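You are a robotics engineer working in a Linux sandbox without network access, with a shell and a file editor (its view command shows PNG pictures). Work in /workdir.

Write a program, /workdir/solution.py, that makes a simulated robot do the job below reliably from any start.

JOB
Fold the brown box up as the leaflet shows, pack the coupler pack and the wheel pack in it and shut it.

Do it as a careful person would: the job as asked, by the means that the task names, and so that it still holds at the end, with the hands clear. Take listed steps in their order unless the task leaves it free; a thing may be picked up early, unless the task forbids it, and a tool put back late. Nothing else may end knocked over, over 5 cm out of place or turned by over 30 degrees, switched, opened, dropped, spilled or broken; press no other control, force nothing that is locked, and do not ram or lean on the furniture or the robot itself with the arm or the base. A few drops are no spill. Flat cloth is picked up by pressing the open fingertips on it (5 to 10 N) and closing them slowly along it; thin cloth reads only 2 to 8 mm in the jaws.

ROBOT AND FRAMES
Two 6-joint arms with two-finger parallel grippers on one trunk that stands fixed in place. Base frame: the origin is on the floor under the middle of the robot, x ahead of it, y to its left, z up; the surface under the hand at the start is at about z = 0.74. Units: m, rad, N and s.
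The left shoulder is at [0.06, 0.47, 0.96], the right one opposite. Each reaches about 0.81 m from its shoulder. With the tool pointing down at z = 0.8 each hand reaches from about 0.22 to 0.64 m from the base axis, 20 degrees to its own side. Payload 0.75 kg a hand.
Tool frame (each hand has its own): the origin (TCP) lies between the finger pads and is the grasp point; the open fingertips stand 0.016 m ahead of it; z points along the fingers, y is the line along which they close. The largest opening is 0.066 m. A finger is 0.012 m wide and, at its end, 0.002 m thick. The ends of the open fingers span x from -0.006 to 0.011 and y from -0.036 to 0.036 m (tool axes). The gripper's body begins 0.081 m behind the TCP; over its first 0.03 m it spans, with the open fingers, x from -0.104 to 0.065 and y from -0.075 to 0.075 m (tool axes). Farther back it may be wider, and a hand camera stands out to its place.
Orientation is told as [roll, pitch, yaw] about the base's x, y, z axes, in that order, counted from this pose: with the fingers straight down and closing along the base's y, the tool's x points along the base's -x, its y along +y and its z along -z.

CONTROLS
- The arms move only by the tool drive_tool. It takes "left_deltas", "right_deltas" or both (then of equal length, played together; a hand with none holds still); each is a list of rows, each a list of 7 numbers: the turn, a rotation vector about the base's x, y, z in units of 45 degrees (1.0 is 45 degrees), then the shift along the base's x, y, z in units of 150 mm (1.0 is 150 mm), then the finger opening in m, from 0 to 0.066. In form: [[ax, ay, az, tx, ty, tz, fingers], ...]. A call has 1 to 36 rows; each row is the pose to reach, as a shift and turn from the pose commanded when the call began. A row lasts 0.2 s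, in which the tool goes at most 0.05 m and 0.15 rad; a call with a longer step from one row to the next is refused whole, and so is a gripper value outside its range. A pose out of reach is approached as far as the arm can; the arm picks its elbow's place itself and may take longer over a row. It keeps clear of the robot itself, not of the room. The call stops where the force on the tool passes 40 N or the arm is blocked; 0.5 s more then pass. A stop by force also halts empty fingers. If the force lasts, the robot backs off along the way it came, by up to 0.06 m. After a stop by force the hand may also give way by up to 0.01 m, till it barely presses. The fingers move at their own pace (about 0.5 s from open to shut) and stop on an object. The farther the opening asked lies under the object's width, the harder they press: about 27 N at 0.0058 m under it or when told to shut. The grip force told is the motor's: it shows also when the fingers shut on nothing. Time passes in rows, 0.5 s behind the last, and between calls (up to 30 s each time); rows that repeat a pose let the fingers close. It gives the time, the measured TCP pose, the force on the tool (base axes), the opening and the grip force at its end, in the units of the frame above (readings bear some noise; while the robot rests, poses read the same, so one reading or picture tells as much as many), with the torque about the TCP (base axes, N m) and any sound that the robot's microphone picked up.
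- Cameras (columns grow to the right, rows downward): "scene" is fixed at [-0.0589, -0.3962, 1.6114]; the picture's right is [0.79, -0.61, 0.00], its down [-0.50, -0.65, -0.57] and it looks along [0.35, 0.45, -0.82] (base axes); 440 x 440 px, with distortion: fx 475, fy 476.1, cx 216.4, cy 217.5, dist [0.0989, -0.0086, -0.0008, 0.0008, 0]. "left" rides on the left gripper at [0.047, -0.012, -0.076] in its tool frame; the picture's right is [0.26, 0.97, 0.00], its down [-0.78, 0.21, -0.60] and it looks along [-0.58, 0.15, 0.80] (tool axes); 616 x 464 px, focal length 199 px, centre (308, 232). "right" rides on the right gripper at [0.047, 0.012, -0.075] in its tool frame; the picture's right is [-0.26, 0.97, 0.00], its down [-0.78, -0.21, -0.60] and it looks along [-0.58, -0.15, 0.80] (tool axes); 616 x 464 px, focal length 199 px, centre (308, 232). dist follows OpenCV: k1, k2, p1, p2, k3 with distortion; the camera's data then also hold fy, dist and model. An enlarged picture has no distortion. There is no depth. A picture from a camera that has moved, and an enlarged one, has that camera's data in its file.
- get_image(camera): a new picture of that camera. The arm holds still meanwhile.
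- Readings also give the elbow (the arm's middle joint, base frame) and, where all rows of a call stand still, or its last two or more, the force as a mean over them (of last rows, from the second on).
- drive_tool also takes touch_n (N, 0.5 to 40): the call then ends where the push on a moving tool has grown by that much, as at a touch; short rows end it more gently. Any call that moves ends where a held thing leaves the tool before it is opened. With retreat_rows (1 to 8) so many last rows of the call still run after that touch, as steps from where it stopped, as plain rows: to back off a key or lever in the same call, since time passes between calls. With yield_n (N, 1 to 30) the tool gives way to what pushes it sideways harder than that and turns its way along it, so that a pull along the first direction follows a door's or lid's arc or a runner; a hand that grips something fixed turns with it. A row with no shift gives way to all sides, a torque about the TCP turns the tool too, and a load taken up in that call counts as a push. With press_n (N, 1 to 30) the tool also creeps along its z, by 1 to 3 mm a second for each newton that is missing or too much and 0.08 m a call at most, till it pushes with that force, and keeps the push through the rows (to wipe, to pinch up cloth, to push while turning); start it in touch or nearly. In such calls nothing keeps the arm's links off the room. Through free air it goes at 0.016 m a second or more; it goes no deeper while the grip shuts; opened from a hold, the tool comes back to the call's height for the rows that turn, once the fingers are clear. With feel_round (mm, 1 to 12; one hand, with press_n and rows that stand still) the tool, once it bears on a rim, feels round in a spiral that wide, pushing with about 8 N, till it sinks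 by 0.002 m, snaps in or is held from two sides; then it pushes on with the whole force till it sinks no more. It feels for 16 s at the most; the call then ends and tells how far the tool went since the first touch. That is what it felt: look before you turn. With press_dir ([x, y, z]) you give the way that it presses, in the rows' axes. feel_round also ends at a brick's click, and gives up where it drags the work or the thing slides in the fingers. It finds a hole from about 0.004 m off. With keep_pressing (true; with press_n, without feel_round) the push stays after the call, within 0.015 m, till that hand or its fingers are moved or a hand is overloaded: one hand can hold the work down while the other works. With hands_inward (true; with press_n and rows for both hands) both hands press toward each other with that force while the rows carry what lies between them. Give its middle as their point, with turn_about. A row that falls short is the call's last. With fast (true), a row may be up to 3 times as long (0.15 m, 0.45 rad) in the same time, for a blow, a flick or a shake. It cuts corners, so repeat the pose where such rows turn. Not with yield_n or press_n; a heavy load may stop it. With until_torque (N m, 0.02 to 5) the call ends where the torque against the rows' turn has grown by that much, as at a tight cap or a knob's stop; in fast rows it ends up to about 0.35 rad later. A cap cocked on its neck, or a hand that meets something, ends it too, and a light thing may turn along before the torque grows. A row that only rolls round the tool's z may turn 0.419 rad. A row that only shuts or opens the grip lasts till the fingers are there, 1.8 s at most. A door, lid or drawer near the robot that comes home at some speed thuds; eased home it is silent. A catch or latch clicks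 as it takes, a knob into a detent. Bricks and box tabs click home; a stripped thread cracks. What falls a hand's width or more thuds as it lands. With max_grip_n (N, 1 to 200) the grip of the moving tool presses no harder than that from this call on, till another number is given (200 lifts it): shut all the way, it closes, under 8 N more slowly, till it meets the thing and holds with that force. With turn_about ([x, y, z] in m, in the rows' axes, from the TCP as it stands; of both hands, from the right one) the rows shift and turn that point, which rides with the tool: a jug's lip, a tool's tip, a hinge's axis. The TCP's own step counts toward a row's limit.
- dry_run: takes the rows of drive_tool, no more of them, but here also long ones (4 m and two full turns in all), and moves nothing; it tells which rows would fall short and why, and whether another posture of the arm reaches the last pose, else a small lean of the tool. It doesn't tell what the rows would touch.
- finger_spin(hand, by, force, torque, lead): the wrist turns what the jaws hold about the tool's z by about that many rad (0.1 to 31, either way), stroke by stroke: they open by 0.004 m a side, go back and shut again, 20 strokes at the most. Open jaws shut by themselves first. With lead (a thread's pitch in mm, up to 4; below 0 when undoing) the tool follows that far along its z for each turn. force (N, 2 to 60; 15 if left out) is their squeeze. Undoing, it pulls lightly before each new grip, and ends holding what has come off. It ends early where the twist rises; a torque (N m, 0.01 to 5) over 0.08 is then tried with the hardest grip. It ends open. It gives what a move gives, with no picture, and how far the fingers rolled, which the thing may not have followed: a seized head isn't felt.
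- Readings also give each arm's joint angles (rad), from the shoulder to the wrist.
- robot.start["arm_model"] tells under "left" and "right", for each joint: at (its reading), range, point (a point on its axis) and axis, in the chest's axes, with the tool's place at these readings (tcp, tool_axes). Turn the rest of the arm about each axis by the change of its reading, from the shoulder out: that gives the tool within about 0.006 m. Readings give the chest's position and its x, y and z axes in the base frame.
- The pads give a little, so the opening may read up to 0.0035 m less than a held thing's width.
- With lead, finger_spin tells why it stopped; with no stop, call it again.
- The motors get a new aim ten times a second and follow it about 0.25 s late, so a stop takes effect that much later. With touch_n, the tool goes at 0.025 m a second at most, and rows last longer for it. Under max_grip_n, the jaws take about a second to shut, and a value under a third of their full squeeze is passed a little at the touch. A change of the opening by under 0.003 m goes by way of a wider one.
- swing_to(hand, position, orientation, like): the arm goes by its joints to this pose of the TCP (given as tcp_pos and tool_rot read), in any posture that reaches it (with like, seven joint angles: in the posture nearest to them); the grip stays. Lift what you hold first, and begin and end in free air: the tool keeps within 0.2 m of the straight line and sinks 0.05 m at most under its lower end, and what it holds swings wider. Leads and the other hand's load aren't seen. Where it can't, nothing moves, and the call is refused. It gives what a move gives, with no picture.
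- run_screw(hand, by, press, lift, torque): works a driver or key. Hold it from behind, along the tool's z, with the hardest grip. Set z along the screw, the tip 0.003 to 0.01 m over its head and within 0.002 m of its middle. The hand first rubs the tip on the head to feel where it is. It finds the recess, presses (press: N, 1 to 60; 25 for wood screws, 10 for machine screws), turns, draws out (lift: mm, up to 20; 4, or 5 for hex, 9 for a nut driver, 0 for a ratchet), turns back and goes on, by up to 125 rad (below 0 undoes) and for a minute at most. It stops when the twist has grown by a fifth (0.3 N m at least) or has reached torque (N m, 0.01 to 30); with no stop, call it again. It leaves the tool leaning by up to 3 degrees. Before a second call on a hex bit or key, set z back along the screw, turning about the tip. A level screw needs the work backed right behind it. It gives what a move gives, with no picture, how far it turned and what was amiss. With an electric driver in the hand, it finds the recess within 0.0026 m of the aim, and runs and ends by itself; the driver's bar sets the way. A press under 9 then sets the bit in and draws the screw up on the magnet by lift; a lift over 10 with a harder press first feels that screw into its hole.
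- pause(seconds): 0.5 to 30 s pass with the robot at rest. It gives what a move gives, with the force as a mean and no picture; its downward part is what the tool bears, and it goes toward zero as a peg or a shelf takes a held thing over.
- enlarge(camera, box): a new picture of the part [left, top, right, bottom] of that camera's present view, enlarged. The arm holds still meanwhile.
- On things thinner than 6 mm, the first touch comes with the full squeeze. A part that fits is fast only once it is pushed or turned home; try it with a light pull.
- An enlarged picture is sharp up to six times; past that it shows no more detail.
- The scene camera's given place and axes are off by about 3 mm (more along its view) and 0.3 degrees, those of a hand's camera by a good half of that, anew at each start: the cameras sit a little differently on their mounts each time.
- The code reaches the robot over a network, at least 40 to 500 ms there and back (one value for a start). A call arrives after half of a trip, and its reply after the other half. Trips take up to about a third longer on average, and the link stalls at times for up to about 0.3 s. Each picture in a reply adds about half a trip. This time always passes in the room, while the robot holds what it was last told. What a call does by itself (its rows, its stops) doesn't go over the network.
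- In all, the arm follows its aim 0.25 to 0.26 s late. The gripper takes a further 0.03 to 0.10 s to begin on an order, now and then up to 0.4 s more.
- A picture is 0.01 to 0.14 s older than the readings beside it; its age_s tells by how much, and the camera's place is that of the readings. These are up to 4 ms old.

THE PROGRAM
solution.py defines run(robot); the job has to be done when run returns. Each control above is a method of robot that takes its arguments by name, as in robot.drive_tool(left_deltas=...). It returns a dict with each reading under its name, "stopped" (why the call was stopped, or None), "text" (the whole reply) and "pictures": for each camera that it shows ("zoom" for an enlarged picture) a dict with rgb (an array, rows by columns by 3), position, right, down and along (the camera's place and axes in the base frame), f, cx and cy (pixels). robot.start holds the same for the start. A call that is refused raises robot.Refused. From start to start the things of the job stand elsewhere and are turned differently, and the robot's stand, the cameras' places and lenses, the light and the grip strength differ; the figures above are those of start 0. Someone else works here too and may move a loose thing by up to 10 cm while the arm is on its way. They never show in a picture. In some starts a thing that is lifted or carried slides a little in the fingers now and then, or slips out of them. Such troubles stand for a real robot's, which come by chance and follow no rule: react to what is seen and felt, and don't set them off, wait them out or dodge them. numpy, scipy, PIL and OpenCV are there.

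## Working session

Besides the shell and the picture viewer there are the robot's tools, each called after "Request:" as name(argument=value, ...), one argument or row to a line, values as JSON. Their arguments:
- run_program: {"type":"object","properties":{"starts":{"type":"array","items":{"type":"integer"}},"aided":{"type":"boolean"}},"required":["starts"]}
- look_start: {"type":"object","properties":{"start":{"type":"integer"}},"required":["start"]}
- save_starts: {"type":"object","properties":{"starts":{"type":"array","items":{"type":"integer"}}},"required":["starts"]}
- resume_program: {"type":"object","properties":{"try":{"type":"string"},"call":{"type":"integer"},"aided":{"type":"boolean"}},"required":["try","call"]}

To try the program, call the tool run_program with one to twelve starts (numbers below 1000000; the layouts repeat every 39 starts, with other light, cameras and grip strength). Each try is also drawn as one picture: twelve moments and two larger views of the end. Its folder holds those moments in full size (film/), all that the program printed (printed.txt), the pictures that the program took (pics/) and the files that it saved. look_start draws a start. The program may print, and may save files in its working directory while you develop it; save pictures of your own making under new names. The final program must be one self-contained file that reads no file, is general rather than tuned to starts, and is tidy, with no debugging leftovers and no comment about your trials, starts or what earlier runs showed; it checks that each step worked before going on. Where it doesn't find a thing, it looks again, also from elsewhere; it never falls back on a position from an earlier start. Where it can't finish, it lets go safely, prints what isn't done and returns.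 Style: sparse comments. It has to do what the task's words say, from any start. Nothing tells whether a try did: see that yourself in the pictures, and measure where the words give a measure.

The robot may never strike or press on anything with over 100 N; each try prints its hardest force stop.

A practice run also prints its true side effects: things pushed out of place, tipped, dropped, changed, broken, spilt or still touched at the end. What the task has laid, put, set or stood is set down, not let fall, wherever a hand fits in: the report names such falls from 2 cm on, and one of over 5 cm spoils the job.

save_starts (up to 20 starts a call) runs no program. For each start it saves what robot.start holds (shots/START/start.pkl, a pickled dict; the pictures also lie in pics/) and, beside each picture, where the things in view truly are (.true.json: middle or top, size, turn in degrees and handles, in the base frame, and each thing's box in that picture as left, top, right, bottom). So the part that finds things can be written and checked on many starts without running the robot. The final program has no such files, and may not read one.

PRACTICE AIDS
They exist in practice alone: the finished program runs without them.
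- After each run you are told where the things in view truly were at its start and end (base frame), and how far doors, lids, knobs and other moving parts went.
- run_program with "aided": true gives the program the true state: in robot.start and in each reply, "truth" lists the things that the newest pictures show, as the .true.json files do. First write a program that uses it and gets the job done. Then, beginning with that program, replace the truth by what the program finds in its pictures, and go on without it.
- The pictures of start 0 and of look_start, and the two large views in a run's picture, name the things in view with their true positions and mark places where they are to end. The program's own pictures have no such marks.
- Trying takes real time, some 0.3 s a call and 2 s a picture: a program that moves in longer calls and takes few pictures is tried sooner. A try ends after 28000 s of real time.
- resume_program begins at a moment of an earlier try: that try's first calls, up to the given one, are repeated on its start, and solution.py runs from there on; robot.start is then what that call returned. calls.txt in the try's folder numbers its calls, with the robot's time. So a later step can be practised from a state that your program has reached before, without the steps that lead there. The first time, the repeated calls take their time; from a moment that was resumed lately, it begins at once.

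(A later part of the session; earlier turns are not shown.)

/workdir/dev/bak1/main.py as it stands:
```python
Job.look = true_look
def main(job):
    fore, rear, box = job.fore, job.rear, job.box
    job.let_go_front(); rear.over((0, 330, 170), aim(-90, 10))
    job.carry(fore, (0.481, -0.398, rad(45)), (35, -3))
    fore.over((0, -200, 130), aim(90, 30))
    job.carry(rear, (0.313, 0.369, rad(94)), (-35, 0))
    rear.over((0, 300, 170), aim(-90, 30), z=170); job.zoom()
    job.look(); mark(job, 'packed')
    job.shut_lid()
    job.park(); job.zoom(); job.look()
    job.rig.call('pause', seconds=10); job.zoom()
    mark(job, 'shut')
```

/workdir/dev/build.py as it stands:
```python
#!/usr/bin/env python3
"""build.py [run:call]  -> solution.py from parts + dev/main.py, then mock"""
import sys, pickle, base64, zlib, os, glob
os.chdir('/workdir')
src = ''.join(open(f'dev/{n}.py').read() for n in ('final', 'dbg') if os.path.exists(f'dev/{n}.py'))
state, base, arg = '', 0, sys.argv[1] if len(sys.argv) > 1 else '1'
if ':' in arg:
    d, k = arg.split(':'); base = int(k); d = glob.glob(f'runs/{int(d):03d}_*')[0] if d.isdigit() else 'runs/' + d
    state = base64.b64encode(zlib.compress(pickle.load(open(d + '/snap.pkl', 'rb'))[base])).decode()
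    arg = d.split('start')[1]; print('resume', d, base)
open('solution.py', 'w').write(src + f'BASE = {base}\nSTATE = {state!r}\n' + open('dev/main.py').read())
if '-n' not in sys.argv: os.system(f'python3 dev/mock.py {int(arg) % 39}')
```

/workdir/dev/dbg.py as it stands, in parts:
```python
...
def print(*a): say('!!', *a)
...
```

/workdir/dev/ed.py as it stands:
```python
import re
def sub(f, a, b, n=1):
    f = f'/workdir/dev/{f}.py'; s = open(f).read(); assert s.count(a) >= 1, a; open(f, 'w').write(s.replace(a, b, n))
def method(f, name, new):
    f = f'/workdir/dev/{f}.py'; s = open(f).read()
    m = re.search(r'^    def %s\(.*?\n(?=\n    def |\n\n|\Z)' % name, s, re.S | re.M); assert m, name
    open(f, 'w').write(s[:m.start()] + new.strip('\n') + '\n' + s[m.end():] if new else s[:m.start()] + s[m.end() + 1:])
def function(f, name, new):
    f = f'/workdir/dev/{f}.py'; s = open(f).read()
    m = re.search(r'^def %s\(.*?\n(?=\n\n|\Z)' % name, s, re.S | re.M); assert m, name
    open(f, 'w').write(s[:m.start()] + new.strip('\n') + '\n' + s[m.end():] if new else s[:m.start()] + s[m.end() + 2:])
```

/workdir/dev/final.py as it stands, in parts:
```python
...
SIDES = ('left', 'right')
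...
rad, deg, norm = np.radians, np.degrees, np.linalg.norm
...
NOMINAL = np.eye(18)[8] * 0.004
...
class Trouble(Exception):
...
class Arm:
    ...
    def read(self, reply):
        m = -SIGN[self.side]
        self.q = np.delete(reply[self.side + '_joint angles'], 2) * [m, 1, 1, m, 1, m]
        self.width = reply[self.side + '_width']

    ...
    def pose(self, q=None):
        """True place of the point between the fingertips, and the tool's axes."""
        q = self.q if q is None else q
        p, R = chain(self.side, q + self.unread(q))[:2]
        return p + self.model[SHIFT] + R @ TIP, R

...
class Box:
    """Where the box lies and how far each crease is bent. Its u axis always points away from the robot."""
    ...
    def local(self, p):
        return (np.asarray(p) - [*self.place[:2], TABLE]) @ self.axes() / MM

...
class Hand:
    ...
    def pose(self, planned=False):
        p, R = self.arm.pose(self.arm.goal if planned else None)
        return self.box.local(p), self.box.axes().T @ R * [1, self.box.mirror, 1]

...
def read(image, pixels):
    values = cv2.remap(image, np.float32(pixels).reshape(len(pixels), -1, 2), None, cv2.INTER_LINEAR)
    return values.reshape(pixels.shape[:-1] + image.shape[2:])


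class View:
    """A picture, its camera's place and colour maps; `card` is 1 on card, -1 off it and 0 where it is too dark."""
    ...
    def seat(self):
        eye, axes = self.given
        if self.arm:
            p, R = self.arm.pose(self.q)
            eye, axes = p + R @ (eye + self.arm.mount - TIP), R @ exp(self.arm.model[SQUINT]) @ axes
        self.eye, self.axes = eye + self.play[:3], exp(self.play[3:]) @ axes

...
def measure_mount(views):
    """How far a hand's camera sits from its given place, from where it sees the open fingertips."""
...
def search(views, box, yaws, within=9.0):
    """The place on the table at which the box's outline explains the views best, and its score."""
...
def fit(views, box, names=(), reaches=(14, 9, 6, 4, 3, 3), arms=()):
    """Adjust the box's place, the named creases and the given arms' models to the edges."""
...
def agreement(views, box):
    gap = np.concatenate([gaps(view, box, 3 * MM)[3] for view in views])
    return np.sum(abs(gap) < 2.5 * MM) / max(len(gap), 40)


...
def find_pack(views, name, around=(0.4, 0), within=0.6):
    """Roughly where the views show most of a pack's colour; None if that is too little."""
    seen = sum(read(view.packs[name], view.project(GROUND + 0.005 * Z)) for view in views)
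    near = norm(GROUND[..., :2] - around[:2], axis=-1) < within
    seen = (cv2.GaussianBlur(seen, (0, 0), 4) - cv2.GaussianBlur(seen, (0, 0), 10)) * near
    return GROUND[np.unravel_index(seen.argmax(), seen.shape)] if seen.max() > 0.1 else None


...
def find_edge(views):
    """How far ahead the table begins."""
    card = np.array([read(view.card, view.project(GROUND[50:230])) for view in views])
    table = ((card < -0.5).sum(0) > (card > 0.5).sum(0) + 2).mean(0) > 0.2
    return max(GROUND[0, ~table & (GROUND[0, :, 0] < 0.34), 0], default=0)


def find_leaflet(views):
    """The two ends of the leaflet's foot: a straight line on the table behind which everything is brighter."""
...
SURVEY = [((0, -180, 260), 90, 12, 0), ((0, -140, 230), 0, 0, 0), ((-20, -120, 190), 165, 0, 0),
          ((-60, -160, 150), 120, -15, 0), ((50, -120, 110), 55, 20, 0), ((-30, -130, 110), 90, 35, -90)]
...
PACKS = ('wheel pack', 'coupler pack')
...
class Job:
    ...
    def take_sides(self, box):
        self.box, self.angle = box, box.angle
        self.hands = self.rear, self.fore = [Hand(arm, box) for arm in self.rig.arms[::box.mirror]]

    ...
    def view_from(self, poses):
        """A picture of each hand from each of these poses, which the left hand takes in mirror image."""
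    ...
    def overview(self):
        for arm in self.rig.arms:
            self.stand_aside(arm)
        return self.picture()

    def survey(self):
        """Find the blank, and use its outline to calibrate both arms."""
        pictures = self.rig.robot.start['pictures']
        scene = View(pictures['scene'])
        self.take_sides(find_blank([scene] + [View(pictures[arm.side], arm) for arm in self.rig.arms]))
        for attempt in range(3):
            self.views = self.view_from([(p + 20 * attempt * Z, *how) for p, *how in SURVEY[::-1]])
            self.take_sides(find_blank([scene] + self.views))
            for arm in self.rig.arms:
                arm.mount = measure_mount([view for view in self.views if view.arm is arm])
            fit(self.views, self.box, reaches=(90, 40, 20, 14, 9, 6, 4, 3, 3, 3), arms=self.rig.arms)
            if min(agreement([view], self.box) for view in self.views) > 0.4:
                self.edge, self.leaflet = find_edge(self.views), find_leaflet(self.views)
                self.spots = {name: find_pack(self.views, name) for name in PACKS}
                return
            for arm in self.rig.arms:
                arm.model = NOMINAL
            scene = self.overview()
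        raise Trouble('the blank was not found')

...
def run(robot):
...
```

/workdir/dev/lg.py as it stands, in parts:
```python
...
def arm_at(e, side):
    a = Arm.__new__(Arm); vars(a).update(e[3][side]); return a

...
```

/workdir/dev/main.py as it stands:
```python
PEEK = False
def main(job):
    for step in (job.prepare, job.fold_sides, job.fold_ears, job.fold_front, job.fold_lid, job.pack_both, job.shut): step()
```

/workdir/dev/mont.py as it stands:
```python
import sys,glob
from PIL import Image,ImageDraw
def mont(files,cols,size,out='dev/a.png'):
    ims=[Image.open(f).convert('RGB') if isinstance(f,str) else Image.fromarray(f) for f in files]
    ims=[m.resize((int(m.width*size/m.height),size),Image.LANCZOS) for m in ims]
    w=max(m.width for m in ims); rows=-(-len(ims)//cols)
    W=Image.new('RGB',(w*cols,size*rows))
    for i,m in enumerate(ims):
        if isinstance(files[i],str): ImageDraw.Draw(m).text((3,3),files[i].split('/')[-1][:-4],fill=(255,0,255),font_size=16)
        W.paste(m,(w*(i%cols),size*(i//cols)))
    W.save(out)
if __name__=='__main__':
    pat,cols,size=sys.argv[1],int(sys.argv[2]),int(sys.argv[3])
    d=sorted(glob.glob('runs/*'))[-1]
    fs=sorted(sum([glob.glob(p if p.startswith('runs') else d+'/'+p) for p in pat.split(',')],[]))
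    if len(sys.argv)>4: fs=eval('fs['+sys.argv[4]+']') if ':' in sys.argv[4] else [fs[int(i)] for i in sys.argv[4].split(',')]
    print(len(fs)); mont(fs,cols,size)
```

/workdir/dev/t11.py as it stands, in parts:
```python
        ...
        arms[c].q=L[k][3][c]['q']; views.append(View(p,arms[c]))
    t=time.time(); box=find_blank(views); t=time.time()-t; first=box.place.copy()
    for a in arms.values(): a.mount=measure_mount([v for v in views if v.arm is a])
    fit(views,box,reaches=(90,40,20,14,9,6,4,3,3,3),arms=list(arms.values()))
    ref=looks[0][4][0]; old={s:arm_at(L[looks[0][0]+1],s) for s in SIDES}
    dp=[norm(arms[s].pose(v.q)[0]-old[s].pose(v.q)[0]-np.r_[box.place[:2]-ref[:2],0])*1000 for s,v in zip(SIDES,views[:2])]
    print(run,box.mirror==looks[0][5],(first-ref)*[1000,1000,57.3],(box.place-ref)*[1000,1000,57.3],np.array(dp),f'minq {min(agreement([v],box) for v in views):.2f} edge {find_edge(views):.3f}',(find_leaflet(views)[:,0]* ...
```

```bash
cd /workdir/dev && PYTHONPATH=.:$PYTHONPATH python3 - <<'E'
from ed import *
function('final','find_blank','''
def guess_blank(views):
    """Where the flat blank may lie with its lid to either side, the likelier first."""
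    found = [(*search(views, Box(0.37, 0, 0, mirror), rad(np.arange(-60, 61, 2.5))), mirror) for mirror in (1, -1)]
    return [Box(*place, mirror) for _, place, mirror in sorted(found, key=lambda one: -one[0])]


def calibrate(views, box, arms):
    """Fit the blank's place and the arms' models to the views; if these do not agree, undo it and tell False."""
    fit(views, box, reaches=(90, 40, 20, 14, 9, 6, 4, 3, 3, 3), arms=arms)
    if np.percentile([agreement([view], box) for view in views], 15) > 0.5:
        return True
    for view in views:
        view.arm.model, view.play = NOMINAL, np.zeros(6)
        view.seat()
    return False
''')
method('final','survey','''
    def survey(self):
        """Find the blank, and use its outline to calibrate both arms."""
        scene = View(self.rig.robot.start['pictures']['scene'])
        for attempt in range(3):
            guesses = guess_blank([scene])
            self.take_sides(guesses[0])
            self.views = self.view_from([(p + 20 * attempt * Z, *how) for p, *how in SURVEY[::-1]])
            for arm in self.rig.arms:
                arm.mount = measure_mount([view for view in self.views if view.arm is arm])
            for box in guesses + guess_blank(self.views):
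                if calibrate(self.views, box, self.rig.arms):
                    self.take_sides(box)
                    self.edge, self.leaflet = find_edge(self.views), find_leaflet(self.views)
                    self.spots = {name: find_pack(self.views, name) for name in PACKS}
                    return
            scene = self.overview()
        raise Trouble('the blank was not found')
''')
s=open('t11.py').read()
a=s.index("    t=time.time(); box=find_blank"); 
s=s[:a]+'''    for a in arms.values(): a.mount=measure_mount([v for v in views if v.arm is a])
    ref=looks[0][4][0]; old={s:arm_at(L[looks[0][0]+1],s) for s in SIDES}; out=[]
    for box in guess_blank(views):
        if box.mirror!=looks[0][5] and '-w' not in sys.argv: continue
        for v in views: v.arm.model,v.play=NOMINAL,np.zeros(6); v.seat()
        fit(views,box,reaches=(90,40,20,14,9,6,4,3,3,3),arms=list(arms.values()))
        q=[agreement([v],box) for v in views]
        if box.mirror!=looks[0][5]: out.append(f'| wrong: p15 {np.percentile(q,15):.2f} |'); continue
        ob=Box(*ref,box.mirror)
        dp=[box.local(arms[s].pose(v.q)[0])-ob.local(old[s].pose(v.q)[0]) for s,v in zip(SIDES,views[:2])]
        out+=[(box.place-ref)*[1000,1000,57.3],*dp,f'minq {min(q):.2f} p15 {np.percentile(q,15):.2f} edge {find_edge(views):.3f}',(find_leaflet(views)[:,0]*1000).round(),[find_pack(views,n) is not None for n in PACKS]]
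    print(run[-3:],*out)
'''
open('t11.py','w').write(s)
E
export OMP_NUM_THREADS=1 OPENBLAS_NUM_THREADS=1
(PYTHONPATH=.:$PYTHONPATH python3 t11.py 1 2 -w > /tmp/a.txt 2>&1 &  PYTHONPATH=.:$PYTHONPATH python3 t11.py 1.3 2 > /tmp/b.txt 2>&1; wait); cat /tmp/a.txt; echo; cat /tmp/b.txt
```

```text
401 [ 0.  -0.1  0. ] [-0.  0.  0.] [0. 0. 0.] minq 0.93 p15 0.93 edge 0.205 [642. 628.] [True, True] | wrong: p15 0.33 |
403 [-0.   0.1 -0. ] [-0.  -0.1  0. ] [ 0. -0.  0.] minq 0.91 p15 0.94 edge 0.190 [592. 628.] [True, True] | wrong: p15 0.29 |
407 [0. 0. 0.] [ 0. -0. -0.] [0. 0. 0.] minq 0.68 p15 0.72 edge 0.240 [686. 614.] [True, True] | wrong: p15 0.28 |
410 [-0. -0.  0.] [-0.  0.  0.] [ 0.  0. -0.] minq 0.85 p15 0.85 edge 0.190 [620. 620.] [True, True] | wrong: p15 0.28 |
406 [-0.1 -0.1  0. ] [0.1 0.  0. ] [-0. -0.  0.] minq 0.95 p15 0.96 edge 0.290 [787. 693.] [True, True] | wrong: p15 0.33 |
414 [-0.  -0.1  0. ] [ 0.1  0.  -0. ] [0. 0. 0.] minq 0.88 p15 0.92 edge 0.195 [593. 557.] [True, True] | wrong: p15 0.31 |
416 [0.1 0.  0. ] [-0. -0.  0.] [-0.1 -0.  -0. ] minq 0.91 p15 0.96 edge 0.205 [563. 577.] [True, True] | wrong: p15 0.27 |
418 [ 0. -0.  0.] [-0.  0. -0.] [-0. -0. -0.] minq 0.85 p15 0.90 edge 0.190 [646. 594.] [True, True] | wrong: p15 0.31 |
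422 [ 0.  -0.1 -0. ] [ 0.  0. -0.] [-0.  0. -0.] minq 0.91 p15 0.96 edge 0.200 [681. 629.] [True, True] | wrong: p15 0.31 |
424 [ 0.  0. -0.] [-0.  0. -0.] [ 0. -0. -0.] minq 0.74 p15 0.79 edge 0.235 [632. 698.] [True, True] | wrong: p15 0.25 |
426 [0. 0. 0.] [0. 0. 0.] [-0.  0.  0.] minq 0.84 p15 0.85 edge 0.245 [704. 696.] [True, True] | wrong: p15 0.30 |
412 [-0.1  0.  -0. ] [-0.  0.  0.] [0. 0. 0.] minq 0.93 p15 0.94 edge 0.240 [706. 634.] [True, True] | wrong: p15 0.31 |
428 [-0.1 -0.1  0. ] [-0.   0.1 -0. ] [0. 0. 0.] minq 0.84 p15 0.94 edge 0.200 [653. 667.] [True, True] | wrong: p15 0.31 |

401 [-0.1  0.2  0. ] [-0.  -0.1  0. ] [ 0. -0. -0.] minq 0.91 p15 0.93 edge 0.205 [642. 628.] [True, True]
403 [-0.1 -0.1  0. ] [ 0.4 -0.1  0.9] [-0.  -0.3 -0. ] minq 0.67 p15 0.71 edge 0.185 [592. 628.] [True, True]
407 [-0.1 -0.2  0. ] [ 0.1 -0.   0. ] [0.1 0.3 0.4] minq 0.67 p15 0.70 edge 0.240 [686. 614.] [True, True]
410 [-0.7  0.2  0. ] [0.3 0.2 0.2] [ 0.2 -0.1  0.2] minq 0.80 p15 0.84 edge 0.190 [620. 620.] [True, True]
406 [-0.3 -1.3  0.1] [ 0.4  1.4 -0.5] [ 0.1 -0.2 -0.1] minq 0.78 p15 0.86 edge 0.290 [787. 693.] [True, True]
414 [-0.4  0.6 -0. ] [0.4 0.4 0.5] [ 0.4 -0.8  0.1] minq 0.55 p15 0.69 edge 0.195 [593. 557.] [True, True]
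416 [ 0.6 -1.6 -0. ] [-0.6  0.3 -0.2] [-0.  -0.8 -0.3] minq 0.79 p15 0.86 edge 0.205 [563. 577.] [True, True]
418 [-0.5  0.2  0.1] [0.2 0.2 0.1] [ 0.  -0.   0.2] minq 0.84 p15 0.88 edge 0.185 [646. 594.] [True, True]
422 [-0.2 -0.1 -0.1] [-0.6 -0.3  0.6] [ 0.7 -0.5 -0.3] minq 0.27 p15 0.37 edge 0.200 [681. 629.] [True, True]
424 [-0.   0.1 -0. ] [-0.  0.  0.] [0.1 0.  0. ] minq 0.70 p15 0.76 edge 0.235 [632. 698.] [True, True]
426 [ 1.1 -0.2 -0.1] [-1.7  0.5 -0.5] [ 0.1 -0.7  0.2] minq 0.71 p15 0.82 edge 0.245 [709. 701.] [True, True]
412 [ 0.5 -0.6 -0.1] [-1.5 -0.1  0.2] [-0.3  0.1  0.2] minq 0.85 p15 0.91 edge 0.240 [706. 634.] [True, True]
428 [ 1.1 -0.7 -0.1] [-0.1  0.3  0.2] [-0.5 -0.2 -0.3] minq 0.69 p15 0.79 edge 0.200 [660. 660.] [True, True]
```

```bash
cd /workdir && python3 dev/chk.py 71 && cp dev/a.png dev/b.png && ls runs/071_start1040/pics/*.png | tail -42 | xargs -n1 basename | tr '\n' ' ' && python3 - <<'E'
import sys,glob
sys.path.insert(0,'dev')
from mont import mont
fs=sorted(glob.glob('runs/071_start1040/pics/*.png'))
mont(fs[-33:-9],6,200)
E
cat dev/s.py
```

```text
148_right.png 157_left.png 158_right.png 166_left.png 167_right.png 174_left.png 175_right.png 194_left.png 195_right.png 209_left.png 210_right.png 220_left.png 221_right.png 233_left.png 234_right.png 244_left.png 245_right.png 256_left.png 257_right.png 259_right.png 261_right.png 263_right.png 265_right.png 268_right.png 274_left.png 275_right.png 277_right.png 279_right.png 281_right.png 283_right.png 285_right.png 293_left.png 294_right.png 296_left.png 298_left.png 300_left.png 302_left.png 304_left.png 312_left.png 313_right.png 324_left.png 325_right.png #!/usr/bin/env python3
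"""s.py run : one compact summary per start"""
import sys, glob, re, itertools
for d in sorted(glob.glob(f'/workdir/runs/{int(sys.argv[1]):03d}_start' + (sys.argv[2] if len(sys.argv) > 2 else '*'))):
    try: L = open(d + '/notes.txt').read().split('\n')
    except OSError: print(d, 'no notes'); continue
    acts, cur, odd, q = [], None, [], []
    for l in L:
        w = l.split()
        if len(w) > 2 and w[0].isdigit() and w[1][0] == 't' and w[2] in ('raise_side', 'turn_ear', 'rock', 'roll_front', 'seat_tabs', 'raise_back', 'fold_wing', 'fold_flap', 'carry', 'shut_lid', 'reopen', 'press_lid'): cur = w[2].split('_')[-1]
        elif len(w) > 2 and w[2] in ('act', 'take', 'locate') and not cur: cur = {'act': 'slide', 'take': 'centre', 'locate': 'locate'}[w[2]]
        if l.startswith('## look') or l.startswith('## survey'):
            acts.append((cur or w[1], w[2])); cur = None; q.append(float(re.search(r' q([\d.]+)', l)[1]))
        if '!!' in l: odd.append((w[0] if w[0] != '!!' else '') + l[l.index('!!') + 2:][:150])
    g = [(k, list(v)) for k, v in itertools.groupby(acts, lambda a: a[0])]
    last = [l for l in L if l.startswith('## look')][-1:] or ['']
    print(d.split('/')[-1], 'DONE' if '## DONE' in L else 'FAILED', f'qmin {min(q, default=0)}', ' '.join(k + (f'x{len(v)}' if len(v) > 1 else '') + '@' + v[-1][1] for k, v in g))
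    for o in odd[:8]: print('    ', o)
```

View /workdir/dev/b.png

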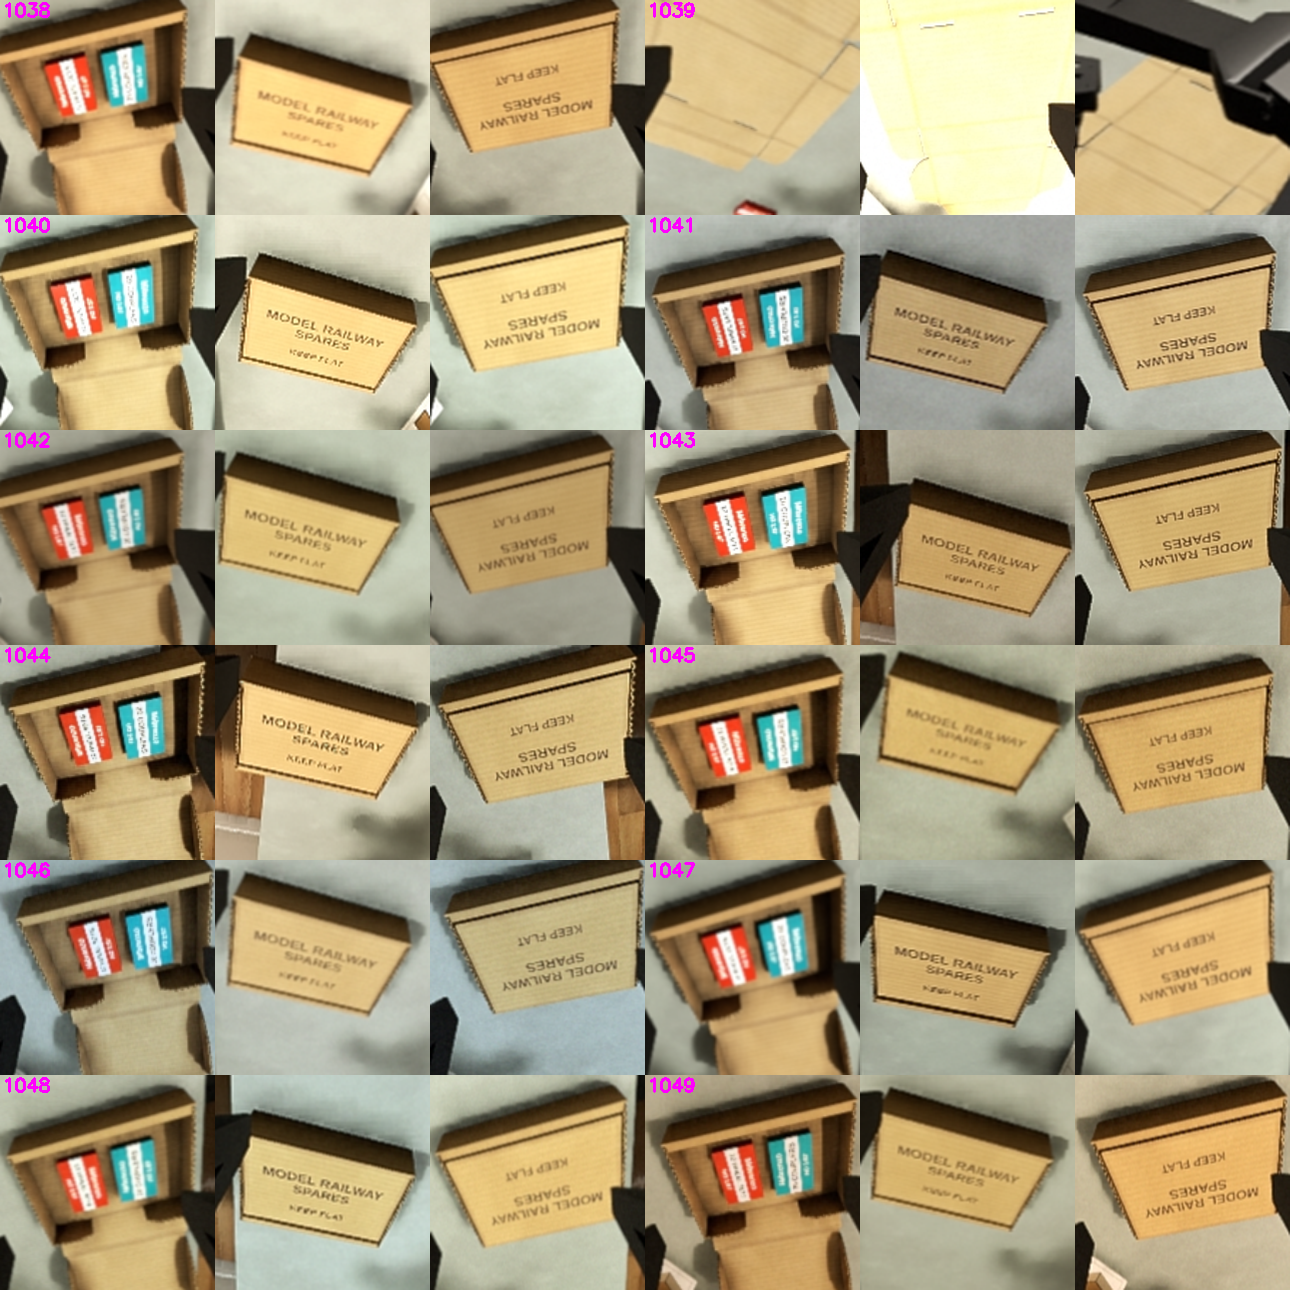

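View /workdir/dev/a.png

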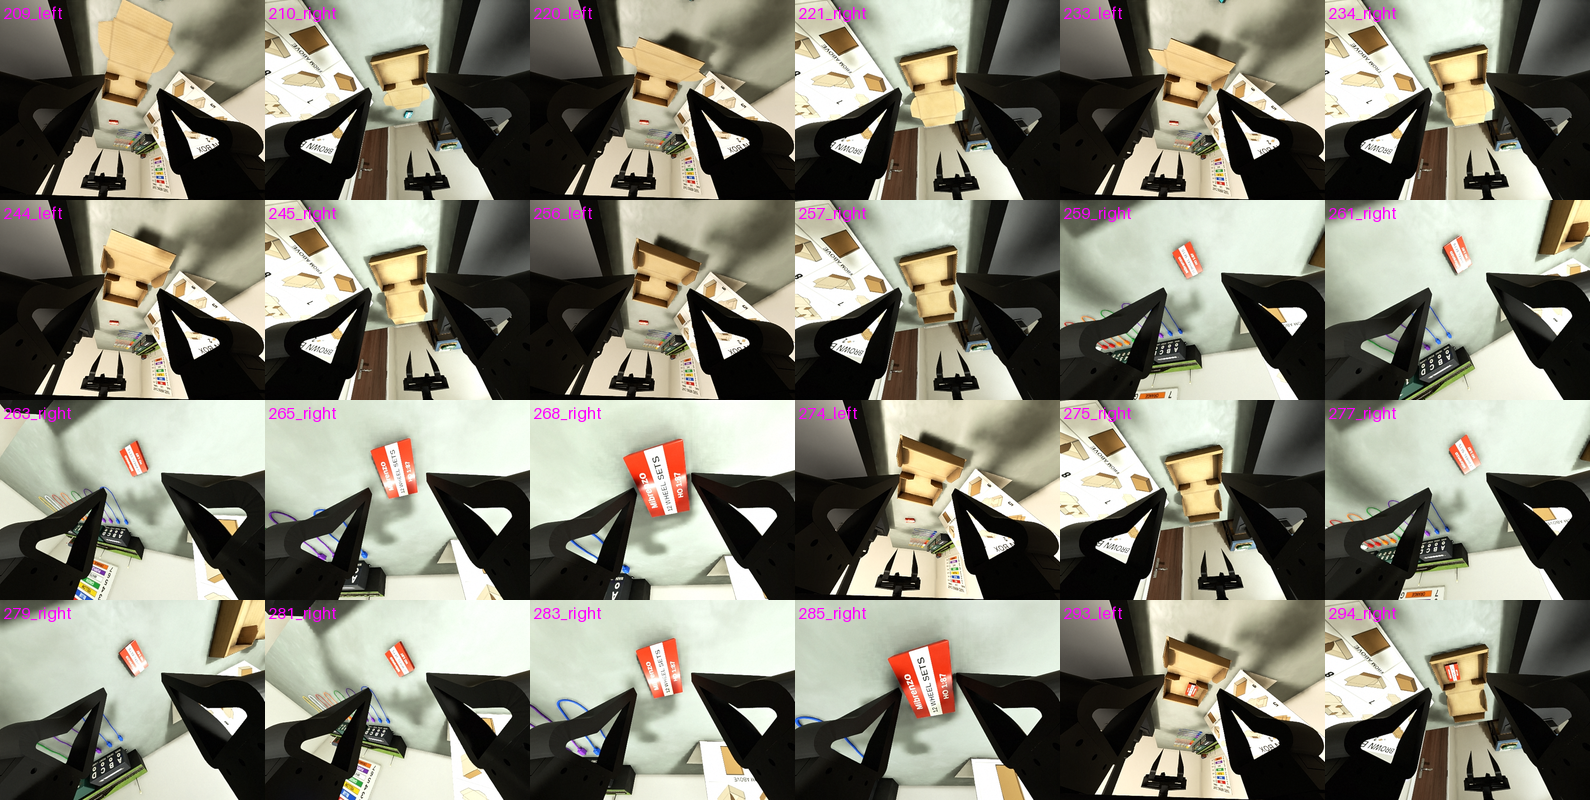

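```bash
cd /workdir && grep -n "find_blank" dev/*.py | grep -v "^dev/t" ; python3 dev/build.py 1039 2>&1 | tail -5
```

```text
dev/mock.py:76:S.update(View=V, find_blank=lambda s: S['true_box'](T), fit=lambda *a, **k: 0, agreement=lambda *a: 1, track=lambda *a: True, measure_mount=lambda v: 0,
dev/mock2.py:76:S.update(View=V, find_blank=lambda s: S['true_box'](T), fit=lambda *a, **k: 0, agreement=lambda *a: 1, track=lambda *a: True, measure_mount=lambda v: 0,

!! Traceback run:1544 main:1554 prepare:1378 survey:1497 report:1487 | KeyError('clock') mock 0 s
```

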